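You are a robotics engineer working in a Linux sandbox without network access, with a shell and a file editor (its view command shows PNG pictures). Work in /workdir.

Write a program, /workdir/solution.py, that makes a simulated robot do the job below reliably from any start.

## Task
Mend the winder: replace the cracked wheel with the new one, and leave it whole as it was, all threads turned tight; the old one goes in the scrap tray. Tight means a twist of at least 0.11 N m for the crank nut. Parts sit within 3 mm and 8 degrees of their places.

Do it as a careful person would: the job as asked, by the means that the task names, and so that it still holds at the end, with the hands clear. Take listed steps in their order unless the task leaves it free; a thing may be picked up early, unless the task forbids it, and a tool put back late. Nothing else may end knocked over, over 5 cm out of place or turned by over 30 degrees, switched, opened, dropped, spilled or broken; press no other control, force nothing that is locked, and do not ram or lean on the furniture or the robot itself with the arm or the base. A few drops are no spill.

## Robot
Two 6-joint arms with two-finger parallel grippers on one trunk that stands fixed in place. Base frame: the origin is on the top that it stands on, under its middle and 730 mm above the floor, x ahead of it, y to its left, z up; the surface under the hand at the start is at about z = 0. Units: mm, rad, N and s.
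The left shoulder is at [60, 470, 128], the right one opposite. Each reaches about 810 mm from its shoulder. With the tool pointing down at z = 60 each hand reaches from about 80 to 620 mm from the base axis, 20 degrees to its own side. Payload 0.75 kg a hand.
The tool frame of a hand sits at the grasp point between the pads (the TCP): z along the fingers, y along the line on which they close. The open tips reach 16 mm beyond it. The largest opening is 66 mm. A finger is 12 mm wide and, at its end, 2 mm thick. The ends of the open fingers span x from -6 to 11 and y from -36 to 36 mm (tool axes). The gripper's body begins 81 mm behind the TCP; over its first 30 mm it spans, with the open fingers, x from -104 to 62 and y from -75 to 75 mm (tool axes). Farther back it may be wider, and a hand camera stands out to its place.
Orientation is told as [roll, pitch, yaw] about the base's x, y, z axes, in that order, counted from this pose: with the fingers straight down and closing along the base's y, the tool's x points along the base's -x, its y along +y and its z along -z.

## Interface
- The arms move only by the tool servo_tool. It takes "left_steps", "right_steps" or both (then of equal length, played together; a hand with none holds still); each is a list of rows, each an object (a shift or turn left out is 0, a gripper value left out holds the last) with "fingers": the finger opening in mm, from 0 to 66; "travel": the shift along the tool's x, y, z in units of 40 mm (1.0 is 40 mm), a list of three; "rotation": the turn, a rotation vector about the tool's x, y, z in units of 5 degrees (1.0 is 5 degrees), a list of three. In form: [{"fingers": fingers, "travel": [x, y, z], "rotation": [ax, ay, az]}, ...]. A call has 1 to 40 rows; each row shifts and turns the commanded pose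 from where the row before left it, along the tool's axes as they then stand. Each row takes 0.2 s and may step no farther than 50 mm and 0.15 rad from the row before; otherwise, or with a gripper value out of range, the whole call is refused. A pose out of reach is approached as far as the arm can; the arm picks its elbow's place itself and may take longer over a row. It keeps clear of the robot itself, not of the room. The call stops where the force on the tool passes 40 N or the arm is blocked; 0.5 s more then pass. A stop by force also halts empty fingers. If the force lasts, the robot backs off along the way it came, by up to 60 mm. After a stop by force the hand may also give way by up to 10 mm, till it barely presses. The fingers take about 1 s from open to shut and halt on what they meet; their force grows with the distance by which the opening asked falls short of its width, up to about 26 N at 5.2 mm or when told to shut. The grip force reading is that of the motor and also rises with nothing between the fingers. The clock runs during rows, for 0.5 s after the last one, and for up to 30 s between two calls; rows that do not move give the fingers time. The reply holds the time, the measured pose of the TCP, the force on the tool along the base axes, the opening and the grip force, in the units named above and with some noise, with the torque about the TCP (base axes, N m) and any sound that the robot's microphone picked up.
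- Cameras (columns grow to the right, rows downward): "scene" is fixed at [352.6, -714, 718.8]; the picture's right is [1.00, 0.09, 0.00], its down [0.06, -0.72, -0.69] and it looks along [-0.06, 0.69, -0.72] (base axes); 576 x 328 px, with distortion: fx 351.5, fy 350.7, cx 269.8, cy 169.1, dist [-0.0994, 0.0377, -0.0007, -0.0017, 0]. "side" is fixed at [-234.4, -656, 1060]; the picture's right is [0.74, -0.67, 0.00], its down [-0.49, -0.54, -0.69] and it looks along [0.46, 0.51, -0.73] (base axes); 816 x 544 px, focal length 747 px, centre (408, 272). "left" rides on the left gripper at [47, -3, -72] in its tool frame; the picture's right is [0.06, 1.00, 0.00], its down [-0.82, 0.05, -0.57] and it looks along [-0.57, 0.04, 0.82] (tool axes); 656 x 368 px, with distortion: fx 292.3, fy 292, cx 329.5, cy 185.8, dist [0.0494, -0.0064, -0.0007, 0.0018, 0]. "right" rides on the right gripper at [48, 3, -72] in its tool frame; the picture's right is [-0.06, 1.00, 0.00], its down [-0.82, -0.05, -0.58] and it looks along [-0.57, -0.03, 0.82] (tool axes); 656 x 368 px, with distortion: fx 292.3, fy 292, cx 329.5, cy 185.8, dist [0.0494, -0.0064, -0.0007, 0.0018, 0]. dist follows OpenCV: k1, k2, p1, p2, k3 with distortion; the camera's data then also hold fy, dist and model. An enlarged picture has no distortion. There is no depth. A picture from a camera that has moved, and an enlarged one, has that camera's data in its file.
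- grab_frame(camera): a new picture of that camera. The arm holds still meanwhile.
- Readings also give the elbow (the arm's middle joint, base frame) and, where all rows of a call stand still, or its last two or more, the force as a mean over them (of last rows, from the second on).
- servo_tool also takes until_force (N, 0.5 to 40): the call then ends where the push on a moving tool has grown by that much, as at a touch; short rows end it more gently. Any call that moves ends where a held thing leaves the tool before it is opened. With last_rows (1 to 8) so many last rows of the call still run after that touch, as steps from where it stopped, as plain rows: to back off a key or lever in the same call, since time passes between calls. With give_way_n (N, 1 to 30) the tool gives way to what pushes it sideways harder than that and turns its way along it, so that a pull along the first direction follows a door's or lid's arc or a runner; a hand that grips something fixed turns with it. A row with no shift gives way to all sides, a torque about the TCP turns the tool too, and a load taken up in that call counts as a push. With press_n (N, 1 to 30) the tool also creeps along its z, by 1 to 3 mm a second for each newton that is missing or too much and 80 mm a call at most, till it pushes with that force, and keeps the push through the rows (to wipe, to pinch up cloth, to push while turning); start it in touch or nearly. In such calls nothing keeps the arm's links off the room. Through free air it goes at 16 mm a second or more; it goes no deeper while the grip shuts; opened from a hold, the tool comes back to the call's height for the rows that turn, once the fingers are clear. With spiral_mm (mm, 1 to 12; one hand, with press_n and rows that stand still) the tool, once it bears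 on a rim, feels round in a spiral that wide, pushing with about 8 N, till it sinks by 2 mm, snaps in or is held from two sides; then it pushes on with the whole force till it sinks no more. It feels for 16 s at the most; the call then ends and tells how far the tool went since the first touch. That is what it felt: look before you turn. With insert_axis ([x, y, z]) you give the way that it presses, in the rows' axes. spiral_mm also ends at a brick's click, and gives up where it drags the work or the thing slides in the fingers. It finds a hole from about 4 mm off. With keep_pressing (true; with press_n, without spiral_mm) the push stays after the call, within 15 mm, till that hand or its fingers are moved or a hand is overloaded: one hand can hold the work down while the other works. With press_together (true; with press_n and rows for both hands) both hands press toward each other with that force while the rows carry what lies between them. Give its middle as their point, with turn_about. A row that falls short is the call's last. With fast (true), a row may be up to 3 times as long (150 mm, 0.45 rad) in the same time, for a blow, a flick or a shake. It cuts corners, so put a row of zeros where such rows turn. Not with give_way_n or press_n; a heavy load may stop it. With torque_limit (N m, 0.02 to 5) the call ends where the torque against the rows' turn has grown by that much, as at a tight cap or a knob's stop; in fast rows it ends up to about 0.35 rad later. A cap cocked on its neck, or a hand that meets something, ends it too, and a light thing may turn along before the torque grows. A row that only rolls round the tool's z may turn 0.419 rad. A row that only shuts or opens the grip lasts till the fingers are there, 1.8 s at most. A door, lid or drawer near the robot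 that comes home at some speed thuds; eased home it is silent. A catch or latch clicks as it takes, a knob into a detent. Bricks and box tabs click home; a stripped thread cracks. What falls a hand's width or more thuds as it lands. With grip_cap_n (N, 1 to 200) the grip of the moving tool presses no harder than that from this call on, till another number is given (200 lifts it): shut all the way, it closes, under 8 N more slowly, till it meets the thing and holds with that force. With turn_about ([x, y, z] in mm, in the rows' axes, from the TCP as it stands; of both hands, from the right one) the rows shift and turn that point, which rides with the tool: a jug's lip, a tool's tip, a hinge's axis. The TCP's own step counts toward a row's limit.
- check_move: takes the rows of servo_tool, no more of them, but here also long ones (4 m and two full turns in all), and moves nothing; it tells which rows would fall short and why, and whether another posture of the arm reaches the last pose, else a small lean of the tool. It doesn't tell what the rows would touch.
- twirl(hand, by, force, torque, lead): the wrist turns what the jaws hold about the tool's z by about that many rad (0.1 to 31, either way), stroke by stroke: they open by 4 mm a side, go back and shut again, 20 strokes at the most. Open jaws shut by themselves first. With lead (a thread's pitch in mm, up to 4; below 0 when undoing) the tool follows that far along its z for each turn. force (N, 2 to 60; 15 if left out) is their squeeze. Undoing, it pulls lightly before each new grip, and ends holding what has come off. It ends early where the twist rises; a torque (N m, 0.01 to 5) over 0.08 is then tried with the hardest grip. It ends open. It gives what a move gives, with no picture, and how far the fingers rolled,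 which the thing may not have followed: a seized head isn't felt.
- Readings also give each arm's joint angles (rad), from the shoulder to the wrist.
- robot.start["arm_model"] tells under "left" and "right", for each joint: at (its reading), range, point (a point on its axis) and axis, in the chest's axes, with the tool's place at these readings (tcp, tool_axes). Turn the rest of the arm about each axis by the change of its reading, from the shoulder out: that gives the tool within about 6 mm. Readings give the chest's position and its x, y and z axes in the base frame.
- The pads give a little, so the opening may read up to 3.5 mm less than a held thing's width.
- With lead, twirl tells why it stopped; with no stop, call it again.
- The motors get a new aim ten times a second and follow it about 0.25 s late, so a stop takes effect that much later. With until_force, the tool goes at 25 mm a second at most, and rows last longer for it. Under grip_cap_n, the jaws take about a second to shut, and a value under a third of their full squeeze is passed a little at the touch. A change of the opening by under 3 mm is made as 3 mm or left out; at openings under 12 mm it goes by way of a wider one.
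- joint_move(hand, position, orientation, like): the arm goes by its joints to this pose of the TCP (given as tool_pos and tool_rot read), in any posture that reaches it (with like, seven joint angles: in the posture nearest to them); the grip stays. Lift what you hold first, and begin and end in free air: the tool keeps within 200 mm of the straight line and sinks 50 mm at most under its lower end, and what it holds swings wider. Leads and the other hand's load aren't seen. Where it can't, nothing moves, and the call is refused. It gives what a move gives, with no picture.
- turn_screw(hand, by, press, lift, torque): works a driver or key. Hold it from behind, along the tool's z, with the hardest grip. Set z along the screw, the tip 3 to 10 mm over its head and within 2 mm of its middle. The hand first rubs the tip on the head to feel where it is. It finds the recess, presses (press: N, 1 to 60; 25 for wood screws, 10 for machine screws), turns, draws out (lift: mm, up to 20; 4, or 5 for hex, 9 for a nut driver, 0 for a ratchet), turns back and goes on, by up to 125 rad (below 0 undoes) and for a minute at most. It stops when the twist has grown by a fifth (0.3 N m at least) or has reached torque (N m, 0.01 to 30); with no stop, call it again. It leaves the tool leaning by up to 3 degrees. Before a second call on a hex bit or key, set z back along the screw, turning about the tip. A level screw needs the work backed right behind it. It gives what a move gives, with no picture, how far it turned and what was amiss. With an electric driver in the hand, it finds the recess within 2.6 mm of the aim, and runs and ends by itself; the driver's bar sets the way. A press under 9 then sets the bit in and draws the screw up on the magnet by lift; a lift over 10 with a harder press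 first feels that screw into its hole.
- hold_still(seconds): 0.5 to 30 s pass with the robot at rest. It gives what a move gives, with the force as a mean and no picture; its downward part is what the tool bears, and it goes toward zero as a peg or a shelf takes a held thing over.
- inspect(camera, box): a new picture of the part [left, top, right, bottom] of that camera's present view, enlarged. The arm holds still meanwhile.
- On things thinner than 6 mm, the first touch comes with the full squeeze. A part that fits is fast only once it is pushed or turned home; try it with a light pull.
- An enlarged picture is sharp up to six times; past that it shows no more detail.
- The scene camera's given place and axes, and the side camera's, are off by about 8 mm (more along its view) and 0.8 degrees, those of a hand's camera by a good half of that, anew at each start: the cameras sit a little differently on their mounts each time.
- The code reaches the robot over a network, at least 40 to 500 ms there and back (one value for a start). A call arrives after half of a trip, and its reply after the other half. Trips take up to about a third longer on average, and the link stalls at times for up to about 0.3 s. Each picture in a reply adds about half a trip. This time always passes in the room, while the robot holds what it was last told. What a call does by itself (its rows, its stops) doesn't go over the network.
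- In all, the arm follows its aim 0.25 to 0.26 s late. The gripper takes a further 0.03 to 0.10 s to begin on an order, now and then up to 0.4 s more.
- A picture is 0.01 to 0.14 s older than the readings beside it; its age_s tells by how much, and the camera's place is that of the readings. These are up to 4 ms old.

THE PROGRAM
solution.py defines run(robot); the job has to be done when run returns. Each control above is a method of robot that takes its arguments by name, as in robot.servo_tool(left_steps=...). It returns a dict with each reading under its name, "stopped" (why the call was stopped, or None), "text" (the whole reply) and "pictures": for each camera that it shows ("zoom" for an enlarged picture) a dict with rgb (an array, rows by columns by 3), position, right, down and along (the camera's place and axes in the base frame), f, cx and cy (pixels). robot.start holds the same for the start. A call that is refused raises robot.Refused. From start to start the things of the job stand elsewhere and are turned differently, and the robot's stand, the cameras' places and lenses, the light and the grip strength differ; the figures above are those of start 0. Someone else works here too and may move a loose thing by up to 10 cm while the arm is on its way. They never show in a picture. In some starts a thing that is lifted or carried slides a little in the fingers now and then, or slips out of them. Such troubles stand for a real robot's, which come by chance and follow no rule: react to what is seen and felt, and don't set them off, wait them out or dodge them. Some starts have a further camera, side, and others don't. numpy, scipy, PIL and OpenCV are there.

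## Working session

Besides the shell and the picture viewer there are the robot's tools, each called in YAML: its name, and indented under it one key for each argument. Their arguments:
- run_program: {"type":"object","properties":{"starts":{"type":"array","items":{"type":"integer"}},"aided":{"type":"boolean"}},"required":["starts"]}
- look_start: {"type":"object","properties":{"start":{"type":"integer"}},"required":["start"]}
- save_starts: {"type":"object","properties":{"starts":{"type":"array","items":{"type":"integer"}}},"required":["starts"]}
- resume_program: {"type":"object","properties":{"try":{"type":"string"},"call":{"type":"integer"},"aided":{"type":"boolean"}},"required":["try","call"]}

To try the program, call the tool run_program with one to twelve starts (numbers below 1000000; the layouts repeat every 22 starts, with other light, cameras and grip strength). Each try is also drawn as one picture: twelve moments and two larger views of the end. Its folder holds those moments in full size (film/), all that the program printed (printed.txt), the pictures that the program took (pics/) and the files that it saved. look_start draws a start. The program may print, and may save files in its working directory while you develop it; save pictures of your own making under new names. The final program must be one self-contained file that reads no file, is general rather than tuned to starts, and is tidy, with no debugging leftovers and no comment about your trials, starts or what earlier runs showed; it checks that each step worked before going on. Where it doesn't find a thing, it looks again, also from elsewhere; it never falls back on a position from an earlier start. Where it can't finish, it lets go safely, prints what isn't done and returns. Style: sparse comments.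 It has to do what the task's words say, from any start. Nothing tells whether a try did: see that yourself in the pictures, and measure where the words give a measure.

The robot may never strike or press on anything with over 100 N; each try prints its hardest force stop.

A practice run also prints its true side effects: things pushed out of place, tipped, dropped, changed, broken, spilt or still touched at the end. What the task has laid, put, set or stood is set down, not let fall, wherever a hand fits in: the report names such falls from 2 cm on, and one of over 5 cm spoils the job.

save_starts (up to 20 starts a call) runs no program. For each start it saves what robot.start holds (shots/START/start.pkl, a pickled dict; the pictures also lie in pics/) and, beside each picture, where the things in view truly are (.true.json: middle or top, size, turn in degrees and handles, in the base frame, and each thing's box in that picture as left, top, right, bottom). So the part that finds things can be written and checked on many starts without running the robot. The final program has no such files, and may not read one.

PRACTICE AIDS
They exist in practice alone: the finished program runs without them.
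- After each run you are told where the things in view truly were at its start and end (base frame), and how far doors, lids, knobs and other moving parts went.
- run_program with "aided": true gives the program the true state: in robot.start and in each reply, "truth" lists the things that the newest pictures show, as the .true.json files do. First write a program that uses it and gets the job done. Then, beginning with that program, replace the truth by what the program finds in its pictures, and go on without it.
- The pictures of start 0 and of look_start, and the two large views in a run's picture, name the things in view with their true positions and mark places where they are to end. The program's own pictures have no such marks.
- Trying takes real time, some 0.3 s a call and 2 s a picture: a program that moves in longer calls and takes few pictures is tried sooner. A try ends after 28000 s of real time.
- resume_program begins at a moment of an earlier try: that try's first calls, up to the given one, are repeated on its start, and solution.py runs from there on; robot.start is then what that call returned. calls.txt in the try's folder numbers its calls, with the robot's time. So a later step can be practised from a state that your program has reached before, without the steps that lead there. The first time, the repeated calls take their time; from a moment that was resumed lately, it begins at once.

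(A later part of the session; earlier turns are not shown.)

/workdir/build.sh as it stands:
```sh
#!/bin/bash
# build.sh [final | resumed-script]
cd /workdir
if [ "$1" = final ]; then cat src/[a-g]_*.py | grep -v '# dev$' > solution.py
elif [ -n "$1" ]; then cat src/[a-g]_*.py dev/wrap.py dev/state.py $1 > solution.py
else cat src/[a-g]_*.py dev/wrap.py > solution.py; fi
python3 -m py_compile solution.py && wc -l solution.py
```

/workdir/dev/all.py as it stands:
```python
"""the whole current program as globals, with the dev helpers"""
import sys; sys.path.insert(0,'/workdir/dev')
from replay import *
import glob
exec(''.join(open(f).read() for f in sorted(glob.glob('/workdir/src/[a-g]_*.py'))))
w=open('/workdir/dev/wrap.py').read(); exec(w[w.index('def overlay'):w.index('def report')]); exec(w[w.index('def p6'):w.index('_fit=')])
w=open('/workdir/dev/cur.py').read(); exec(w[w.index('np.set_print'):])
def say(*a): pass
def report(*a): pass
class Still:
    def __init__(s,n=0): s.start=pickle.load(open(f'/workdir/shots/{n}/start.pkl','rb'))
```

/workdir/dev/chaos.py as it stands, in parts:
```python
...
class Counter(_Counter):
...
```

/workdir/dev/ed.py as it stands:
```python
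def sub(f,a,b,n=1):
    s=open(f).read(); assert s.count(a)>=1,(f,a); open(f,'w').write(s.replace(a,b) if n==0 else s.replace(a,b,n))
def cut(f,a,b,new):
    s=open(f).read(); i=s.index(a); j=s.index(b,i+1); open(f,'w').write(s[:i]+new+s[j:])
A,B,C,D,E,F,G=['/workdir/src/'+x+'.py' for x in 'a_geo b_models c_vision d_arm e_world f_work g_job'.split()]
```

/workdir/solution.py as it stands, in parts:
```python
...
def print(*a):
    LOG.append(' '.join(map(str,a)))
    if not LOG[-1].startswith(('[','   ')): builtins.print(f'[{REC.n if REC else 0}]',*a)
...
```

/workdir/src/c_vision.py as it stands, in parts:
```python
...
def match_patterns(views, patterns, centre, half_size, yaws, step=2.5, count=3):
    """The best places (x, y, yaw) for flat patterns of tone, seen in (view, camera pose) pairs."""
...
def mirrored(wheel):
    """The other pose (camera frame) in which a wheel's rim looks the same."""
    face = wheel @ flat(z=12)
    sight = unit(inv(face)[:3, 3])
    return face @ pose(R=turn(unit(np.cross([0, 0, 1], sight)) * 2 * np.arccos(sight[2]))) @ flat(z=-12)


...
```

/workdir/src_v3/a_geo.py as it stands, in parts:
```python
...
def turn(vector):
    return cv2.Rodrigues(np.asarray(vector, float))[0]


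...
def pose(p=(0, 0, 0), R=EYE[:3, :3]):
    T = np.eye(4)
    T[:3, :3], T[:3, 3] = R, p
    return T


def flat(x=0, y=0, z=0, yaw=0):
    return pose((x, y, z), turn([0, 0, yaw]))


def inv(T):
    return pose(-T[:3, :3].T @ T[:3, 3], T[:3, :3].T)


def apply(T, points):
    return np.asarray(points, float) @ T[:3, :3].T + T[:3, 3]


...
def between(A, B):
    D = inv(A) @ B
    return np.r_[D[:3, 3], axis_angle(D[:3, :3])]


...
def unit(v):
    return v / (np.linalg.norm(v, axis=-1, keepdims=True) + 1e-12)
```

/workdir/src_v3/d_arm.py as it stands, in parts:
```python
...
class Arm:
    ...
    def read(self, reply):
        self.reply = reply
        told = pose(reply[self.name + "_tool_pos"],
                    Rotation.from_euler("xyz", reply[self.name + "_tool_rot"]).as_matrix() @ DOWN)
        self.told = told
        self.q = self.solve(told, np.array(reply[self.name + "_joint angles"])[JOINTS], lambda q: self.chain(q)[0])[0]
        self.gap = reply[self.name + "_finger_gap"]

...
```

```bash
cd /workdir; cat src/g_job.py
```

```text
# ---------------------------------------------------------------- the job

PITCH = 1.0
STROKE = 5.0
NUT_HOLD = 20
WANTED_TWIST, LEAST_TWIST = 0.19, 0.14


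class Job(Workplace):
    def __init__(self, robot):
        super().__init__(robot)
        self.nut_arm = None
        self.calibrated = []
        self.scrapped = self.tight = self.straight = False

    def steps_left(self):
        on, stripped = self.mounted, self.old_wheel not in self.mounted
        steps = [("find the winder", self.survey, bool(self.calibrated)),
                 ("get back the part that fell", self.retrieve, self.stray is None),
                 ("take the nut off", self.undo_nut, stripped or self.nut not in on),
                 ("take the crank off", self.take_off_crank, stripped or self.crank not in on),
                 ("take the cracked wheel off", self.take_old_wheel, stripped),
                 ("put the cracked wheel in the tray", self.scrap_wheel, self.scrapped),
                 ("fit the new wheel", self.fit_wheel, self.new_wheel in on),
                 ("fit the crank", self.fit_crank, stripped and self.crank in on),
                 ("start the nut on its thread", self.start_nut, stripped and self.nut in on),
                 ("tighten the nut", self.tighten_nut, self.tight),
                 ("set the crank as it stood", self.finish_crank, self.straight)]
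        return [(name, step) for name, step, done in steps if not done]

    # ------------------------------------------------------------ finding one's bearings

    def survey(self):
        scene = View(self.robot.start["pictures"]["scene"])
        views = [(scene, scene.told)]
        for arm in self.arms:
            arm.lens.hide_fingers(arm.mount, arm.gap)
            views.append((arm.lens, arm.lens.told))
        for thing, z, half in ((self.winder, 0, 250), (self.tray, BOARD_TOP, 450), (self.new_wheel, BOARD_TOP, 450)):
            _, x, y, yaw = match_patterns(views, thing.patterns, (340, 50), half, thing.yaws, 5, 1)[0]
            say('start', thing.name, _, x, y, yaw)  # dev
            self.world.put(thing, flat(x, y, z, yaw), spread(20, 0.01, 1e-4, 0.12))
        self.dress()
        for arm in self.arms:
            self.rest(arm)
            arm.find_mount()
        self.nut_arm = min(self.arms, key=lambda arm: arm.stretch(self.over_axle(90, 0)))
        self.calibrate(self.nut_arm)
        self.dress()

    def dress(self):
        self.world.put(self.board, self.on_winder(), spread(0, 0, 0, 0))
        self.crank.pose, self.nut.pose = self.on_winder(z=CRANK_SEAT), self.on_winder(z=NUT_SEAT)

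    def calibrate(self, arm):
        """Look at the winder from two sides."""
        if arm not in self.calibrated:
            self.find_winder(arm, 2)
            arm.glide(arm.eased(self.over_axle(160, 0, x=-25)))
            self.look_at_winder(arm, 0)
            self.calibrated.append(arm)

    def mount(self, thing):
        self.mounted.append(thing)
        if thing is self.new_wheel:
            self.winder_bears("white")
            thing.pose = None

    def is_seated(self, arm, thing):
        """Look whether the part that was just let go of sits down on the axle."""
        self.world.put(thing, thing.pose, spread(2, 4, 0.04, 0.1))
        if self.look(arm, thing, least=0.45):
            return self.off_axle(thing.pose) < 8 and thing.pose[2, 3] < thing.seat + 3 and tilt(thing.pose) < 0.1
        return False

    # ------------------------------------------------------------ the nut

    def nut_grip(self, arm, T, roll):
        """The tool on the axis of a nut at T, with the wrist at this roll."""
        return tool_pose(T[:3, 3] + [0, 0, NUT_HOLD], arm.bearing(T) + roll)

    def reach_for_nut(self, arm, roll):
        arm.fingers(34)
        self.travel(arm, arm.eased(self.over_axle(135, -QUARTER * arm.side)))
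        self.look_at_winder(arm)
        height = self.nut.pose[2, 3]
        self.world.put(self.nut, self.on_winder(z=height), spread(0.5, 0.3 + 0.5 * (height > 70), 0.002, 0.002))
        arm.glide(self.over_axle(height + NUT_HOLD + 19, -QUARTER * arm.side))
        arm.roll(roll - arm.rolled())
        arm.settle(raised(self.nut_grip(arm, self.nut.pose, roll), 14), 1.5, 3)
        arm.settle(raised(self.nut_grip(arm, self.nut.pose, roll), 1.5), 1.5, 2)

    def regrip_nut(self, arm, roll):
        arm.roll(roll - arm.rolled(), opening=32)
        self.world.loosen(self.nut, spread(1.5, 0.3, 0, 0))
        if not (self.look(arm, self.nut, reach=2.5) or self.look(arm, self.nut, reach=6)):
            self.stray = self.nut
            raise Trouble("the nut is not on the stud")
        arm.settle(self.nut_grip(arm, self.nut.pose, roll), 1.1, 2.2)
        say('grip', p6(inv(self.nut.pose) @ arm.tool()))  # dev
        arm.fingers(18)
        if abs(arm.gap - 24.5) > 3:
            raise Trouble("the fingers missed the nut")

    def turn_nut(self, arm, angle):
        rise = PITCH * angle / (2 * np.pi)
        arm.roll(angle, rise)
        self.nut.pose = raised(self.nut.pose, rise)

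    def nut_is_free(self, arm):
        before = arm.tool()
        for pull in (2.5, 4):
            start = arm.tool()
            arm.glide(raised(start, pull), learn=False)
            say('pull', round(arm.tool()[2, 3] - start[2, 3], 1), arm.reply[arm.name + '_force'])  # dev
            if arm.tool()[2, 3] - start[2, 3] < pull / 2 and arm.push() < -5:
                arm.glide(before, learn=False)
                return False
        return True

    def carry_nut(self, arm, depth):
        self.carry(arm, self.nut, pose((0, 0, depth), DOWN))
        arm.fingers(0)

    def leave_nut(self, arm, height):
        arm.held = None
        self.world.put(self.nut, self.on_winder(z=height), spread(1, 0.4, 0.002, 0.002))
        self.mount(self.nut)

    def undo_nut(self):
        arm = self.nut_arm
        self.reach_for_nut(arm, -STROKE / 2)
        for _ in range(14):
            self.regrip_nut(arm, -STROKE / 2)
            self.turn_nut(arm, STROKE)
            depth = (inv(arm.tool()) @ self.nut.pose)[2, 3]
            if self.nut.pose[2, 3] > THREAD_END - 0.35 and self.nut_is_free(arm):
                break
        else:
            raise Trouble("the nut does not come off")
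        self.carry_nut(arm, depth)
        self.lift(arm)
        self.put_aside(arm)

    def start_nut(self):
        arm, nut = self.nut_arm, self.nut
        yaw = -QUARTER * arm.side
        self.pick(arm, nut, yaw, nut.holds([0]))
        self.travel(arm, arm.eased(self.over_axle(125, yaw, x=-20)))
        self.look_at_winder(arm)
        arm.glide(self.over_axle(106, yaw))
        arm.roll(STROKE / 2 - arm.rolled())
        self.check_grip(arm, 0.002)
        if tilt(arm.grip) > 0.08 or arm.grip[2, 3] > 26:
            raise Trouble("the nut is askew in the fingers")
        arm.grip = pose(arm.grip[:3, 3], DOWN)
        for _ in range(3):
            seat = self.on_winder(z=THREAD_END)
            self.slip_on(arm, flat(*seat[:3, 3], arm.bearing(seat) + STROKE / 2), STUD_TOP - THREAD_END, 1.2)
            if np.hypot(*arm.grip[:2, 3]) > 1.5:
                self.leave_nut(arm, THREAD_END)
                self.regrip_nut(arm, STROKE / 2)
                self.carry_nut(arm, (inv(arm.tool()) @ nut.pose)[2, 3])
                arm.glide(raised(arm.tool(), -1.5), learn=False)
            arm.roll(-STROKE, -PITCH * STROKE / (2 * np.pi))
            if not self.nut_is_free(arm):
                return self.leave_nut(arm, THREAD_END - 0.8)
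            arm.roll(STROKE)
            self.check_grip(arm, 0.002)
        raise Trouble("the thread does not take")

    def steady_twist(self, arm):
        readings = [arm.twist_felt()]
        for _ in range(2):
            arm.servo([{}])
            readings.append(arm.twist_felt())
        return np.mean(readings)

    def creep_tight(self, arm, friction):
        """Turn on in small steps for the rest of the stroke; gives the greatest twist that was borne."""
        best, loaded, small_steps = 0, 0, 2
        while arm.rolled() > -STROKE / 2 and best < WANTED_TWIST and loaded < 1.2:
            step, gap = 0.07 if small_steps > 0 else 0.22, arm.gap
            self.turn_nut(arm, -step)
            twist = arm.twist_felt() - friction
            if twist > LEAST_TWIST:
                twist = self.steady_twist(arm) - friction
            best, loaded = max(best, twist), loaded + step * (best > 0.08)
            small_steps = 6 if twist > 0.06 or abs(arm.gap - gap) > 0.25 else small_steps - 1
            say('twist', round(arm.rolled(), 2), round(twist, 3), arm.gap)  # dev
        return best

    def tighten_nut(self):
        arm = self.nut_arm
        if self.active is not arm or self.off_axle(arm.tool()) > 8 or arm.tool()[2, 3] > THREAD_END + NUT_HOLD + 5:
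            self.reach_for_nut(arm, STROKE / 2)
        idle, borne = [], [0]
        for _ in range(14):
            self.regrip_nut(arm, STROKE / 2)
            free_run = (self.nut.pose[2, 3] - NUT_SEAT - 0.45) / PITCH * 2 * np.pi
            if free_run > 0.5:
                self.turn_nut(arm, -min(free_run, STROKE))
                idle.append(arm.twist_felt())
            if free_run < STROKE - 0.5:
                borne.append(self.creep_tight(arm, np.median(idle) if idle else 0.07))
                if borne[-1] > WANTED_TWIST or min(borne[-2:]) > LEAST_TWIST:
                    break
        else:
            self.stray = self.nut
            raise Trouble("the nut does not get tight")
        say('friction', np.round(idle, 2))  # dev
        arm.roll(-arm.rolled(), opening=32)
        self.world.loosen(self.nut, spread(1.5, 0.5, 0, 0))
        if not self.look(arm, self.nut, reach=3) or self.nut.pose[2, 3] > NUT_SEAT + 1.5:
            raise Trouble("the nut is not down on the crank")
        self.tight = True
        arm.glide(arm.eased(raised(arm.tool(), 50)), pace=12)

    # ------------------------------------------------------------ crank and wheels

    def lean_at_axle(self, thing):
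        """The lean with which the left hand, its camera toward the spindle, works at the axle."""
        return min(np.arange(0, 0.4, 0.03), key=lambda lean: lean + max(
            self.left.stretch(self.on_winder(z=STUD_TOP + 5) @ thing.hold(QUARTER, lean)), EASY_REACH))

    def crank_turn(self, arm):
        """How far the crank stands turned on the axle."""
        arm.fingers(66)
        self.travel(arm, arm.eased(self.over_axle(180, 0, x=-20)))
        self.look_at_winder(arm)
        seat = self.on_winder(z=CRANK_SEAT)
        self.world.put(self.crank, seat, spread(1, 1, 0.01, 3))
        view = arm.close_up(apply(seat, grid([-62, 62], [-62, 62], [0, 30])))
        places = [seat @ flat(yaw=yaw) for yaw in sorted(ALL_ROUND, key=abs)]
        if not self.world.observe(arm, view, self.crank, 6, 0.55, places):
            raise Trouble("the crank cannot be made out on the axle")
        return between(seat, self.crank.pose)[5]

    def straighten_crank(self, tolerance):
        """It turns freely with its wheel; lead it back by the handle, which has play between the fingers."""
        arm = self.left
        for _ in range(4):
            turned = self.crank_turn(self.active)
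            if abs(turned) < tolerance:
                return
            if self.active is not arm:
                turned = self.crank_turn(arm)
            way = [self.on_winder(yaw=yaw) @ tool_pose((0, HANDLE, 112), -QUARTER)
                   for yaw in np.linspace(turned, -0.025 * np.sign(turned), int(abs(turned) / 0.12) + 2)]
            arm.fingers(36)
            self.travel(arm, arm.eased(raised(way[0], 25)))
            arm.settle(arm.eased(way[0]), 2, 3)
            arm.fingers(20)
            arm.glide(*map(arm.eased, way[1:]), pace=7, learn=False)
            arm.settle(arm.eased(way[-1]), 1, 3)
            arm.fingers(36)
            arm.glide(arm.eased(raised(arm.tool(), 30)), pace=12)
        raise Trouble("the crank does not stay as it stood")

    def finish_crank(self):
        self.straighten_crank(0.07)
        self.straight = True

    def take_off_crank(self):
        arm, crank = self.left, self.crank
        self.calibrate(arm)
        self.straighten_crank(0.15)
        hold = crank.hold(QUARTER, self.lean_at_axle(crank))
        self.pick(arm, crank, QUARTER, [hold])
        self.put_aside(arm)

    def take_old_wheel(self):
        """Get it into the right hand, which alone reaches the tray; if need be, the left one sets it down in between."""
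        wheel = self.old_wheel
        if wheel in self.mounted:
            self.winder_bears(None)
            wheel.pose = self.on_winder(z=WHEEL_SEAT)
        if wheel.pose[1, 3] > 20 and min(self.awkwardness(self.right, wheel, hold) for hold in wheel.holds()) > 20:
            self.pick(self.left, wheel, QUARTER if wheel in self.mounted else -QUARTER)
            self.park(self.left, grid(np.arange(180, 230, 4), [-20, 0, 20]), self.right)
        if wheel in self.mounted:
            self.calibrate(self.right)
        self.find_tray(self.right)
        if wheel not in self.mounted:
            self.find_part(self.right, wheel)
        self.pick(self.right, wheel, 0)

    def check_tray(self, arm, yaw):
        """Look past the held wheel, from over the tray and from beside it, until the tray is where it is thought to be."""
        tray = self.tray
        for _ in range(4):
            views = []
            for shift in ((0, 0), (-55, -55)):
                self.travel(arm, flat(*(tray.pose[:2, 3] + shift), TRAY_FLOOR + 50, yaw) @ inv(arm.grip))
                view = arm.picture()
                view.hide(apply(inv(arm.camera_mount()) @ arm.grip, np.c_[ring(57, 24)[0], np.full(24, 8)]))
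                views.append((view, arm.camera()))
            near, far = [match_patterns(views, tray.patterns, tray.pose[:2, 3], reach, tray.yaws)[0] for reach in (12, 160)]
            say('tray', np.round(near, 3), np.round(far, 3), p6(tray.pose))  # dev
            if far[0] < 0.04:
                break
            score, x, y, turned = near if near[0] > far[0] - 0.025 else far
            tray.pose = flat(x, y, BOARD_TOP, turned)
            if score == near[0]:
                return
        raise Trouble("the tray is not where it stood")

    def scrap_wheel(self):
        arm, wheel = self.right, self.old_wheel
        if arm.held is None:
            self.take_old_wheel()
        yaw = heading(tool_pose((0, 0, 0), 0) @ arm.grip)
        for y in (-60, -240):
            spot = self.on_winder(-130, y)[:2, 3]
            if arm.tool()[1, 3] > spot[1] + 30:
                self.travel(arm, self.clear_of(arm, flat(*spot, 0, yaw) @ inv(arm.grip)))
        self.check_tray(arm, yaw)
        self.set_down(arm, flat(*self.tray.pose[:2, 3], TRAY_FLOOR, yaw))
        self.world.put(wheel, wheel.pose, spread(4, 3, 0.04, 0.1))
        if not (self.look(arm, wheel, reach=8) and wheel.pose[2, 3] < TRAY_FLOOR + 6 and tilt(wheel.pose) < 0.1):
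            self.stray = wheel
            raise Trouble("the cracked wheel does not lie flat in the tray")
        self.scrapped = True

    def boss_turn(self, arm, wheel):
        view = arm.close_up(apply(wheel, grid([-16, 16], [-16, 16], [38])))
        if self.new_wheel.pose is not None:
            self.world.observe(arm, view, self.new_wheel, 3, 0.4)
            wheel = self.new_wheel.pose
        yaw, clarity = boss_yaw(view, inv(arm.camera()) @ wheel)
        say('boss', np.degrees(yaw), clarity)  # dev
        if clarity < 1.3:
            raise Trouble("the wheel's square boss cannot be made out")
        return yaw

    def square_up(self, arm):
        """Turn the new wheel's frame to its square boss."""
        yaw = self.boss_turn(arm, self.new_wheel.pose)
        self.new_wheel.pose = self.new_wheel.pose @ flat(yaw=yaw)

    def fit_wheel(self):
        arm, wheel = self.left, self.new_wheel
        self.find_part(arm, wheel)
        lean = self.lean_at_axle(wheel)
        self.pick(arm, wheel, QUARTER / 2, [wheel.hold(k * QUARTER, lean) for k in range(4)], self.square_up)
        arm.grip = arm.grip @ flat(yaw=QUARTER * round((-QUARTER - heading(pose(R=DOWN) @ arm.grip)) / QUARTER))
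        self.travel(arm, self.clear_of(arm, self.on_winder(-100, 0, STUD_TOP + 12) @ inv(arm.grip)))
        self.look_at_winder(arm, 3)
        arm.glide(self.on_winder(z=STUD_TOP + 12) @ inv(arm.grip), pace=18)
        self.check_grip(arm, 0.002)
        self.slip_on(arm, self.on_winder(z=WHEEL_SEAT), STUD_TOP - WHEEL_SEAT, 1.2)
        self.let_go(arm)
        if not self.is_seated(arm, wheel):
            self.stray = wheel
            raise Trouble("the new wheel is not down on its seat")
        self.mount(wheel)

    def fit_crank(self):
        arm, crank = self.left, self.crank
        self.travel(arm, self.on_winder(z=WHEEL_SEAT + 50) @ self.new_wheel.hold(QUARTER, self.lean_at_axle(crank)))
        self.look_at_winder(arm, 3)
        boss = wrap(self.boss_turn(arm, self.on_winder(z=WHEEL_SEAT)) + 0.5, QUARTER) - 0.5
        self.pick(arm, crank, QUARTER, [crank.hold(QUARTER, self.lean_at_axle(crank))])
        self.travel(arm, self.on_winder(0, 25, STUD_TOP + 15) @ inv(arm.grip))
        self.look_at_winder(arm)
        self.check_grip(arm)
        seat = self.on_winder(z=CRANK_SEAT, yaw=boss)
        arm.glide(raised(seat, STUD_TOP + 8 - CRANK_SEAT) @ inv(arm.grip))
        arm.settle(raised(seat, STUD_TOP + 5 - CRANK_SEAT) @ inv(arm.grip), 2, 3)
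        self.slip_on(arm, seat, BOSS_TOP - CRANK_SEAT, 0.8)
        if abs(boss) > 0.03:
            arm.glide(self.on_winder(z=CRANK_SEAT + 1) @ inv(arm.grip), learn=False)
        self.let_go(arm)
        if not self.is_seated(arm, crank) or abs(between(self.on_winder(), crank.pose)[5]) > 0.1:
            self.stray = crank
            raise Trouble("the crank does not sit on the boss as it did")
        self.mount(crank)

    # ------------------------------------------------------------ mishaps

    def let_go_safely(self):
        """Put down what is held and bring the hand up."""
        arm = self.active
        if arm is None:
            return
        if arm.holds():
            self.bad_spots.append(arm.tool()[:2, 3])
            self.lift(arm)
            self.put_aside(arm)
        elif arm.held:
            self.stray, arm.held = arm.held, None
            fall = arm.tool() @ arm.grip
            self.stray.pose = flat(*fall[:2, 3], 0, heading(fall))
        elif arm.gap < 45:
            arm.fingers(arm.gap + 9)
        arm.glide(self.clear_of(arm, arm.tool()), pace=12)

    def check_winder(self):
        if self.active in self.calibrated and not self.stray:
            self.find_winder(self.active, 8)

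    def retrieve(self):
        """Find the part that fell; move it if it is in the way, and stand it up if it has toppled."""
        arm, thing = self.active, self.stray
        if thing in self.mounted:
            self.mounted.remove(thing)
        self.find_part(arm, thing)
        lies_free = (tilt(thing.pose) < 0.12 and thing.pose[2, 3] < BOARD_TOP + 2.5
                     and self.world.room(apply(raised(thing.pose, 24), thing.sole), thing).min() > 15)
        if thing is self.nut and not thing.toppled and self.off_axle(thing.pose) < 5:
            self.mount(thing)
        elif thing in (self.nut, self.crank) or not lies_free:
            for _ in range(5):
                self.pick(arm, thing, -QUARTER * arm.side)
                self.put_aside(arm)
                if not thing.toppled:
                    break
            else:
                raise Trouble(f"the {thing.name} does not stand up")
        self.stray = None

    def attempt(self, name, step):
        say('=====', name)  # dev
        try:
            step()
        except (Trouble, self.robot.Refused) as trouble:
            print(f"Could not {name} at this go: {trouble}.")
            return False
        return True

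    def recover(self):
        if any(self.attempt("let go", self.let_go_safely) for _ in range(4)):
            self.attempt("check on the winder", self.check_winder)
        return not any(arm.held for arm in self.arms)

    def rest_both(self):
        for arm in sorted(self.arms, key=lambda arm: arm is not self.active):
            self.rest(arm)

    def work(self):
        failures = Counter()
        while self.steps_left():
            name, step = self.steps_left()[0]
            if not self.attempt(name, step):
                failures[name] += 1
                if not self.recover() or failures[name] == 8:
                    break
        for _ in range(2):
            if self.attempt("bring the hands to rest", self.rest_both):
                break
        left = [name for name, _ in self.steps_left()]
        print("Not done: " + "; ".join(left) + "." if left else "The winder is mended.")


def run(robot):
    Job(robot).work()
```

```bash
cd /workdir; cat dev/wrap.py dev/t47.py dev/drops.py dev/r1.py; ls runs | tail -30
```

```text
# ---------------------------------------------------------------- development wrapper
import pickle, os, time, traceback, zlib, base64
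np.set_printoptions(precision=2, suppress=True, linewidth=200)
class Rec:
    def __init__(s, robot): s.r=robot; s.start=robot.start; s.Refused=robot.Refused; s.log=[]; s.n=0; s.clock=0
    def __getattr__(s, name):
        def call(**k):
            try: r=getattr(s.r,name)(**k)
            except s.Refused as e:
                s.log.append((name,k,{'refused':str(e)})); print('   refused',name,str(e)[:300]); raise
            s.n+=1; s.clock=r.get('clock',s.clock)
            keep=dict(r)
            if 'pictures' in r: keep['pictures']={c:dict(p,rgb=cv2.imencode('.png',p['rgb'])[1].ravel()) for c,p in r['pictures'].items()}
            s.log.append((name,k,keep))
            extra=[l for l in r['text'].split('\n') if not l.startswith(('left_','right_','chest','clock','left joints','right joints','truth','taken')) and 'times; it has' not in l and l.strip()]
            if extra or r.get('stopped'): print(f'   [{s.n}] {name} >',r.get('stopped'),' | '.join(extra)[:300])
            return r
        return call
REC=None; STATE=None
import builtins
LOG=[]
def print(*a):
    LOG.append(' '.join(map(str,a)))
    if not LOG[-1].startswith(('[','   ')): builtins.print(f'[{REC.n if REC else 0}]',*a)
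def say(*a): print(f'[{REC.n} {REC.clock:.0f}s]',*a)
def p6(T):
    if T[2,2]<0: T=T@pose(R=DOWN)
    return f'{T[:3,3].round(1)} yaw {np.degrees(heading(T)):.1f} tip {np.degrees(T[:2,2]).round(1)}'
_fit=fit_edges; FITS=[]
def fit_edges(view,model,expected,cov,others=(),start=None,reach=5):
    f=_fit(view,model,expected,cov,others,start,reach)
    FITS.append((REC.n,view,model,f,others,expected)); del FITS[:-40]
    return f
def overlay(view,model,T,others,sc=1.5):
    im=cv2.resize(view.rgb[...,::-1].astype(np.uint8),None,fx=sc,fy=sc,interpolation=cv2.INTER_CUBIC)
    rows,px,n,c=visible_edges(view,model,T,others)
    if len(rows):
        off,ok=seek_edges(view,px,n,c,3)
        P=lambda x:tuple((((x+.5)*sc-.5)*16).round().astype(int).tolist())
        for u,m,o,k in zip(px,n,off,ok):
            t=m[::-1]*[2,-2]
            cv2.line(im,P(u-t),P(u+t),(0,255,0) if k and abs(o)<1.3+view.focal[0]/1500 else (255,0,255) if k else (255,100,0),2,cv2.LINE_AA,4)
    return im
def report(tag,f):
    for n,view,model,g,others,exp in FITS[::-1]:
        if g is f:
            d=between(exp,f.pose); sd=np.sqrt(np.diag(f.cov))
            say(f'see {tag}: n {f.count} share {f.share:.2f} d {d[:3].round(1)} {np.degrees(d[3:]).round(1)} sd {sd[:3].round(1)} {np.degrees(sd[3:]).round(1)}')
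            os.makedirs('ov',exist_ok=True); cv2.imwrite(f'ov/{n:03d}_{tag.replace(" ","_")}.jpg',overlay(view,model,f.pose,others)); return
def restore(robot):
    S=pickle.loads(zlib.decompress(base64.b64decode(STATE)))
    live=robot.start; robot.start=S['start']; job=Job(robot); robot.start=live
    items={x.name:x for x in job.arms+job.world.things}
    def back(v):
        if isinstance(v,tuple) and len(v)==2 and isinstance(v[0],str) and v[0]=='@': return items.get(v[1])
        if isinstance(v,dict): return {back(k):back(x) for k,x in v.items()}
        if isinstance(v,(list,tuple)): return type(v)(back(x) for x in v)
        return v
    for name,d in S['items'].items():
        if name in items: items[name].__dict__.update(back(d))
    job.__dict__.update(back(S['job']))
    for t in job.world.things:
        if isinstance(t,Part): t.lie(t.toppled)
    old=S['slots']; names=[n for n in old if n in items]
    io=np.concatenate([np.arange(old[n].start,old[n].stop) for n in names]); inew=np.concatenate([np.arange(job.world.slot[items[n]].start,job.world.slot[items[n]].stop) for n in names])
    job.world.cov[np.ix_(inew,inew)]=S['cov'][np.ix_(io,io)]
    job.world.last_posture={a:a.q for a in job.arms}
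    robot.n=S['n']
    job.winder_bears("white" if job.new_wheel in job.mounted else "yellow" if job.old_wheel in job.mounted and job.old_wheel.pose is None else None)
    return job
_run=run
def run(robot):
    global REC
    REC=Rec(robot); first=dict(REC.start); t0=time.process_time()
    try:
        if STATE: resumed(restore(REC))
        else: _run(REC)
    except Exception: print(traceback.format_exc())
    finally:
        say('cpu',round(time.process_time()-t0))
        open('log.txt','w').write('\n'.join(LOG)+'\n')
        pickle.dump((first,REC.log),open('rec.pkl','wb'))
"""t47.py RUN PART N...: recognise in cached wide shots (close-ups taken from the following shots)"""
exec(open('/workdir/dev/all.py').read())
import time
S=shots_of('runs/'+sys.argv[1])
job=Job(Still()); arm=job.left; part=getattr(job,sys.argv[2]); job.winder_bears(None)
ims=[]
def observe(arm,view,thing,reach,least,fewest):
    f=best_fit(view,thing.model,inv(arm.camera())@thing.pose,leeway(thing.pose,8),job.world.scene(arm,thing),reach)
    print('     ',thing.toppled,f.count,round(f.share,2),p6(arm.camera()@f.pose))
    ok=f.share>=least and f.count>=fewest
    if ok: ims.append(overlay(view,thing.model,f.pose,job.world.scene(arm,thing))); thing.pose=arm.camera()@f.pose
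    return ok
job.world.observe=observe
for n in map(int,sys.argv[3:]):
    s=S[n]; arm.camera=lambda calibration=None:s['cam']; arm.close_up=lambda points:S[n+1]['view']
    for t in job.world.things: t.pose=s['poses'].get(t.name)
    t0=time.time(); v=s['view']; print('shot',n,p6(s['tool']))
    sight=job.wheel_sightings if part.patterns else job.small_sightings
    any(job.recognise(arm,part,g,8,v) for g in sight(arm,v,part,s['tool'][:2,3]))
    print('  t',round(time.time()-t0,1),part.toppled)
if ims: sheet(ims[:12],3,620)
import random
def truth(job, part):
    r = job.robot.grab_frame(camera='scene')
    for t in r.get('truth', []):
        if t.get('name') == {'nut': 'crank nut'}.get(part.name, part.name): return {k: t[k] for k in ('centre', 'yaw', 'tilt')}
def drops(job, count):
    rng = random.Random(int(abs(job.robot.start['left_tool_pos'][0]) * 10) + job.robot.n)
    arm = job.left
    for i in range(count):
        part = [job.nut, job.crank][i % 2]
        arm = job.nut_arm if part is job.nut else job.left
        try:
            job.pick(arm, part, -QUARTER * arm.side, [part.hold(QUARTER)] if part is job.crank else part.holds([0]))
            spot = job.on_winder(rng.uniform(-150, -20), rng.uniform(20, 170) if arm is job.left else rng.uniform(-60, 60))[:2, 3]
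            yaw = arm.bearing(flat(*spot)) + rng.uniform(-2, 2)
            a, l = rng.uniform(0, 6.28), rng.uniform(0.3, 0.75)
            for _ in range(40):
                goal = job.clear_of(arm, tool_pose((*spot, rng.uniform(90, 120)), yaw, (l * np.cos(a), l * np.sin(a))))
                if arm.strain(goal) < 5: break
                a += 0.7
            job.travel(arm, goal)
            arm.held = None
            arm.fingers(60); arm.servo([{}] * 6)
            job.stray = part; fall = arm.tool() @ arm.grip; part.pose = flat(*fall[:2, 3], 0, heading(fall))
        except Trouble as e:
            print('SETUP TROUBLE', e); job.recover()
            if not job.stray: continue
        part = job.stray
        print('DROPPED', i, part.name, truth(job, part))
        for k in range(3):
            try: job.retrieve(); break
            except (Trouble, job.robot.Refused) as e:
                print('TROUBLE', e)
                try: job.recover()
                except (Trouble, job.robot.Refused) as e: print('TROUBLE in recover', e)
        print('RETRIEVED' if job.stray is None else 'LOST', part.name, part.toppled, part.pose is not None and p6(part.pose), truth(job, part))
        if job.stray: break
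def _run(robot):
    job = Job(robot)
    while job.crank in job.mounted or job.stray or any(a.held for a in job.arms):
        try: job.steps_left()[0][1]()
        except Trouble as e: print('TROUBLE', e); job.recover()
    drops(job, 8)
def resumed(job):
    drops(job, 8)
def resumed(job):
    part = job.stray
    for k in range(3):
        try: job.retrieve(); break
        except (Trouble, job.robot.Refused) as e:
            print('TROUBLE', e); job.recover()
    print('RETRIEVED' if job.stray is None else 'LOST', part.name, part.toppled, part.pose is not None and p6(part.pose))
035_start120
035_start121
035_start122
035_start123
035_start124
035_start125
035_start126
035_start127
035_start128
035_start129
035_start130
035_start131
036_start0
037_start132
037_start137
038_start132
039_start137
040_start137
041_start140
041_start141
041_start142
041_start143
041_start144
041_start145
041_start146
041_start147
041_start148
041_start149
041_start150
041_start151
```

```bash
cd /workdir; cat > /tmp/e.py <<'EOF'
exec(open('/workdir/dev/ed.py').read())
sub(C,'''    face = wheel @ flat(z=12)
    sight = unit(inv(face)[:3, 3])
    return face @ pose(R=turn(unit(np.cross([0, 0, 1], sight)) * 2 * np.arccos(sight[2]))) @ flat(z=-12)
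''','''    near = 51.1 * unit(inv(wheel)[:2, 3])
    axis = unit(unit(apply(wheel, [[*near, 12], [*-near, 12]])).sum(0))
    return pose(R=turn(np.pi * axis)) @ wheel
''')
EOF
python3 /tmp/e.py; python3 dev/t47.py 041_start148 old_wheel 113 117 119 128 132 134 136 138 140
```

```text
shot 113 [317.8   3.3 172.7] yaw 90.0 tip [-2.6 -4.7]
      0 150 1.0 [319.   35.1  66.9] yaw 2.4 tip [ -8.9 -43.5]
  t 3.8 0
shot 117 [318.6 -86.6 200. ] yaw 89.9 tip [-0.3 -0.5]
      0 130 0.96 [318.4  35.9  67.1] yaw -179.6 tip [ -8.3 -43.6]
  t 2.7 0
shot 119 [224.3   4.6 181. ] yaw 90.1 tip [-0.2 -0.9]
      0 122 0.97 [318.   36.2  67.4] yaw -163.2 tip [ -9.1 -43.5]
  t 2.6 0
shot 128 [320.    0.7 170.7] yaw 90.0 tip [-2.6 -4.8]
      0 148 1.0 [317.7  37.5  71.4] yaw 164.2 tip [-26.2 -36.7]
  t 3.5 0
shot 132 [317.4 -87.4 204.4] yaw 90.2 tip [-0.6 -0.4]
      0 103 0.82 [317.5  44.9  66.4] yaw 7.7 tip [-22.5 -38.5]
  t 3.0 0
shot 134 [222.5   3.5 174.4] yaw 90.1 tip [ 0.1 -0. ]
      0 135 0.98 [317.4  38.1  71.5] yaw 6.8 tip [-26.4 -36.6]
  t 2.5 0
shot 136 [379.6  -0.2 175. ] yaw 89.7 tip [ -7.9 -11.5]
      0 73 0.94 [317.6  37.6  71. ] yaw 3.0 tip [-26.5 -36.5]
  t 3.5 0
shot 138 [208.1 -35.1 176.5] yaw 90.3 tip [-0.1  0. ]
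      0 91 0.98 [317.6  38.2  71. ] yaw 6.4 tip [-26.5 -36.4]
  t 1.9 0
shot 140 [361.7 -36.4 174.1] yaw 89.9 tip [-1.8 -2.7]
      0 55 0.96 [317.6  38.3  71.3] yaw 7.3 tip [-26.6 -37.2]
  t 3.2 0
```

```bash
cd /workdir; python3 dev/t47.py 037_start132 nut 285 290 293 296; python3 dev/t47.py 037_start137 crank 165 177; cat dev/mkstate.py; grep -n "=====\|Could" runs/041_start148/log.txt
```

```text
shot 285 [259.3 -33.2 172.9] yaw 89.7 tip [-0.2  0.1]
      0 82 0.85 [261.7  -2.5   4.1] yaw 84.6 tip [-30.8  -0.4]
  t 5.2 0
shot 290 [ 259.7 -127.   178.9] yaw 89.9 tip [-0.4 -0.2]
      0 89 0.93 [261.4  -1.7   3.5] yaw -80.1 tip [-30.3  -0.4]
  t 4.9 0
shot 293 [174.5 -36.4 173.3] yaw 90.1 tip [-0.  0.]
      0 82 0.85 [262.   -1.7   4.5] yaw -107.1 tip [-31.4  -0.4]
  t 4.0 0
shot 296 [319.3 -35.1 171.9] yaw 89.8 tip [0.1 0.6]
      0 90 0.94 [261.9  -2.7   3.3] yaw 80.9 tip [-30.4  -0.5]
  t 4.9 0
shot 165 [217.4 171.  177.9] yaw -90.2 tip [-0.2  0.3]
      3 82 0.83 [187.1 168.4  -1.4] yaw -22.7 tip [-0.   0.1]
  t 1.7 3
shot 177 [196.1 225.9 175.6] yaw -90.1 tip [-0.3  0.4]
      3 71 0.99 [186.2 168.3  -0.6] yaw -23.1 tip [0.1 0. ]
  t 1.5 3
"""mkstate.py RUN N: state of the job just before call N+1 -> dev/state.py"""
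import sys,zlib,base64,gc
sys.path.insert(0,'/workdir/dev')
from replay import *
run,N=sys.argv[1],int(sys.argv[2])
g,_=replay(run,until=N)
job=g['JOB']
items=job.arms+job.world.things
def plain(v):
    if any(v is x for x in items): return ('@',v.name)
    if isinstance(v,dict): return {plain(k):plain(x) for k,x in v.items()}
    if isinstance(v,(list,tuple)): return type(v)(plain(x) for x in v)
    if v is None or isinstance(v,(np.ndarray,np.generic,int,float,str,bool)): return v
    raise TypeError
def fields(o,skip=()):
    d={}
    for k,v in o.__dict__.items():
        if k in skip: continue
        try: d[k]=plain(v)
        except TypeError: pass
    return d
st=dict(pickle.loads(zlib.decompress(base64.b64decode(g['STATE'])))['start'] if g.get('STATE') else load(run)[0])
st['pictures']={c:dict(p,rgb=np.zeros_like(p['rgb'])) for c,p in st['pictures'].items()}
for x in job.arms: x.reply={k:v for k,v in x.reply.items() if k!='pictures'}
S=dict(start=st,n=N,items={x.name:fields(x,('patterns','yaws')) for x in items},job=fields(job,('arms',)),cov=job.world.cov,slots={x.name:job.world.slot[x] for x in items})
open('/workdir/dev/state.py','w').write('STATE='+repr(base64.b64encode(zlib.compress(pickle.dumps(S))))+'\n')
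print('state at',g['REC'].n,list(S['job']))
1:[0 0s] ===== find the winder
12:[10 19s] ===== take the nut off
55:[69 136s] ===== take the crank off
69:[86 168s] ===== take the cracked wheel off
81:[107 211s] ===== put the cracked wheel in the tray
83:Could not put the cracked wheel in the tray at this go: the cracked wheel slipped out of the fingers.
84:[108 212s] ===== let go
85:[110 214s] ===== check on the winder
86:[110 214s] ===== get back the part that fell
120:Could not get back the part that fell at this go: the right hand meets something.
121:[124 241s] ===== let go
122:[125 243s] ===== check on the winder
123:[125 243s] ===== get back the part that fell
199:Could not get back the part that fell at this go: the cracked wheel was not found.
200:[148 282s] ===== let go
201:[149 283s] ===== check on the winder
202:[149 283s] ===== get back the part that fell
245:[179 340s] ===== put the cracked wheel in the tray
262:[206 382s] ===== fit the new wheel
275:Could not fit the new wheel at this go: the new wheel slipped out of the fingers.
276:[219 406s] ===== let go
277:[221 408s] ===== check on the winder
278:[221 408s] ===== get back the part that fell
282:[224 413s] ===== fit the new wheel
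312:[262 480s] ===== fit the crank
332:[289 516s] ===== start the nut on its thread
354:[319 564s] ===== tighten the nut
409:[394 678s] ===== set the crank as it stood
414:[398 683s] ===== bring the hands to rest
```

```bash
cd /workdir; python3 dev/mkstate.py runs/041_start148 110 && ./build.sh dev/r1.py; head -5 runs/041_start148/calls.txt; sed -n 105,114p runs/041_start148/calls.txt
```

```text
state at 110 ['left', 'right', 'board', 'winder', 'tray', 'nut', 'crank', 'old_wheel', 'new_wheel', 'mounted', 'active', 'stray', 'bad_spots', 'nut_arm', 'calibrated', 'scrapped', 'tight', 'straight']
2121 solution.py
1 1.8 s joint_move
2 5.7 s servo_tool
3 5.9 s inspect
4 7.1 s joint_move
5 11.1 s servo_tool
105 205.2 s servo_tool
106 206.9 s servo_tool
107 210.6 s servo_tool
108 212.3 s servo_tool
109 213.2 s joint_move
110 214.4 s servo_tool
111 216.5 s servo_tool
112 220.6 s servo_tool
113 220.8 s grab_frame
114 224.5 s servo_tool
```

resume_program:
  try: "041_start148"
  call: 110

```text
start 148: the program ran to its end; ended at 264 s after 24 calls; force stops 0; side effects: none; picture: runs/042_start148/film.png
truly, at the start (base frame, mm): new wheel middle [381.0, 214.0, 27.0], turned -112.0 degrees; crank middle [322.0, 62.0, 84.0], turned 90.0 degrees; crank nut middle [322.0, 40.0, 76.0], turned -90.0 degrees; cracked wheel middle [322.0, 40.0, 49.0], turned -90.0 degrees; scrap tray top [322.0, -260.0, 12.0], turned -90.0 degrees; winder base middle [322.0, -10.0, 87.0], turned -90.0 degrees; scrap tray middle [322.0, -260.0, 23.0], turned -90.0 degrees; parts board middle [322.0, -10.0, 4.0], turned -90.0 degrees; winder leaflet middle [586.0, -14.0, 133.0], turned -91.0 degrees
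truly, at the end (base frame, mm): new wheel middle [381.0, 214.0, 27.0], turned -112.0 degrees; crank middle [155.0, 221.0, 26.0], turned 46.0 degrees; crank nut middle [183.0, 144.0, 7.0], turned -12.0 degrees; cracked wheel middle [118.0, -153.0, 19.0], turned 167.0 degrees; scrap tray top [322.0, -260.0, 12.0], turned -90.0 degrees; scrap tray middle [322.0, -260.0, 23.0], turned -90.0 degrees; winder base middle [321.0, -8.0, 87.0], turned -90.0 degrees; parts board middle [322.0, -10.0, 4.0], turned -90.0 degrees
[134] RETRIEVED cracked wheel 0 [ 125.  -149.9    0. ] yaw -102.5 tip [0. 0.]
```

```bash
cd /workdir; ./build.sh final; awk 'length>120{print FILENAME": "FNR": "length": "$0}' solution.py; python3 -m pyflakes solution.py 2>&1 | head; python3 - <<'EOF'
import ast,re,collections
src=open('/workdir/solution.py').read()
t=ast.parse(src)
names=collections.Counter(re.findall(r'[A-Za-z_]\w*',src))
for n in ast.walk(t):
    if isinstance(n,(ast.FunctionDef,ast.ClassDef)) and names[n.name]<2: print('unused def',n.name)
    if isinstance(n,ast.FunctionDef):
        used={x.id for x in ast.walk(n) if isinstance(x,ast.Name) and isinstance(x.ctx,ast.Load)}
        for a in n.args.args:
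            if a.arg not in used: print('unused arg',n.name,a.arg)
        for x in ast.walk(n):
            if isinstance(x,ast.Name) and isinstance(x.ctx,ast.Store) and x.id not in used and x.id!='_': print('unused var',n.name,x.id)
for n in t.body:
    if isinstance(n,ast.Assign):
        for x in ast.walk(n.targets[0]):
            if isinstance(x,ast.Name) and names[x.id]<2: print('unused const',x.id)
print([k for k,v in names.items() if v==1 and ('self.'+k) in src])
EOF
```

```text
2008 solution.py
solution.py: 281: 122:     rings = [(12.05, 64, 14, 1), (4, 32, 14, 1)] * top + [(12.05, 64, 3, 1), (8.9, 24, 0, 0.2), (4, 32, 0, 1)] * underside
solution.py: 981: 121:         """Measure where the camera sits on the hand by the outline of the fingers, against a light ground if need be."""
solution.py: 1828: 121:         """Get it into the right hand, which alone reaches the tray; if need be, the left one sets it down in between."""
solution.py: 1844: 123:         """Look past the held wheel, from over the tray and from beside it, until the tray is where it is thought to be."""
solution.py: 1853: 124:             near, far = [match_patterns(views, tray.patterns, tray.pose[:2, 3], reach, tray.yaws)[0] for reach in (12, 160)]
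python3.13: No module named pyflakes
unused def run
unused arg likely_places self
unused arg height_over self
unused arg nut_grip self
unused arg nut_is_free self
unused arg steady_twist self
['thin', 'str', 'undo', 'ease', 'creep', 'so', 'pattern', 'loose', 'tighten', 'set', 'check']
```

```bash
cd /workdir; cat > /tmp/e.py <<'EOF'
exec(open('/workdir/dev/ed.py').read())
sub(B,'''    rings = [(12.05, 64, 14, 1), (4, 32, 14, 1)] * top + [(12.05, 64, 3, 1), (8.9, 24, 0, 0.2), (4, 32, 0, 1)] * underside
    for radius, count, z, weight in rings:
''','''    upper, lower = [(12.05, 64, 14, 1), (4, 32, 14, 1)], [(12.05, 64, 3, 1), (8.9, 24, 0, 0.2), (4, 32, 0, 1)]
    for radius, count, z, weight in upper * top + lower * underside:
''')
sub(D,'"""Measure where the camera sits on the hand by the outline of the fingers, against a light ground if need be."""','"""Measure where the camera sits on the hand, by the outline of the fingers against a light ground."""')
sub(G,'"""Get it into the right hand, which alone reaches the tray; if need be, the left one sets it down in between."""','"""Only the right hand reaches the tray; if need be, the left one sets the wheel down for it."""')
sub(G,'"""Look past the held wheel, from over the tray and from beside it, until the tray is where it is thought to be."""','"""Look past the held wheel from two places, until the tray is seen where it is thought to be."""')
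sub(G,'''            near, far = [match_patterns(views, tray.patterns, tray.pose[:2, 3], reach, tray.yaws)[0] for reach in (12, 160)]
''','''            near, far = [match_patterns(views, tray.patterns, tray.pose[:2, 3], reach, tray.yaws)[0]
                         for reach in (12, 160)]
''')
EOF
python3 /tmp/e.py; ./build.sh; cat summ.py
```

```text
2114 solution.py
import json,pickle,glob,numpy as np
for s in range(40):
    st=pickle.load(open(f'shots/{s}/start.pkl','rb'))
    T={}
    for f in glob.glob(f'shots/{s}/pics/*.true.json'):
        for t in json.load(open(f))['things']:
            if 'centre' in t: T[t['name']]=t
    o=f"{s:2d} "
    for n in ['new wheel','cracked wheel','crank','crank nut','winder base','scrap tray','parts board','winder leaflet']:
        t=T.get(n)
        o+= f"{n[:7]}{[int(v) for v in t['centre']]}y{int(t['yaw'])} " if t else n+' none '
    print(o.replace(', ',','))
    if s<22: print('     ',[ (n,[int(v) for v in t['size']]) for n,t in T.items() if n in('new wheel','crank','crank nut','winder base') or n not in ['new wheel','cracked wheel','crank','crank nut','winder base','scrap tray','parts board','winder leaflet']], st['left_tool_pos'],st['right_tool_pos'],list(st['pictures']))
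```

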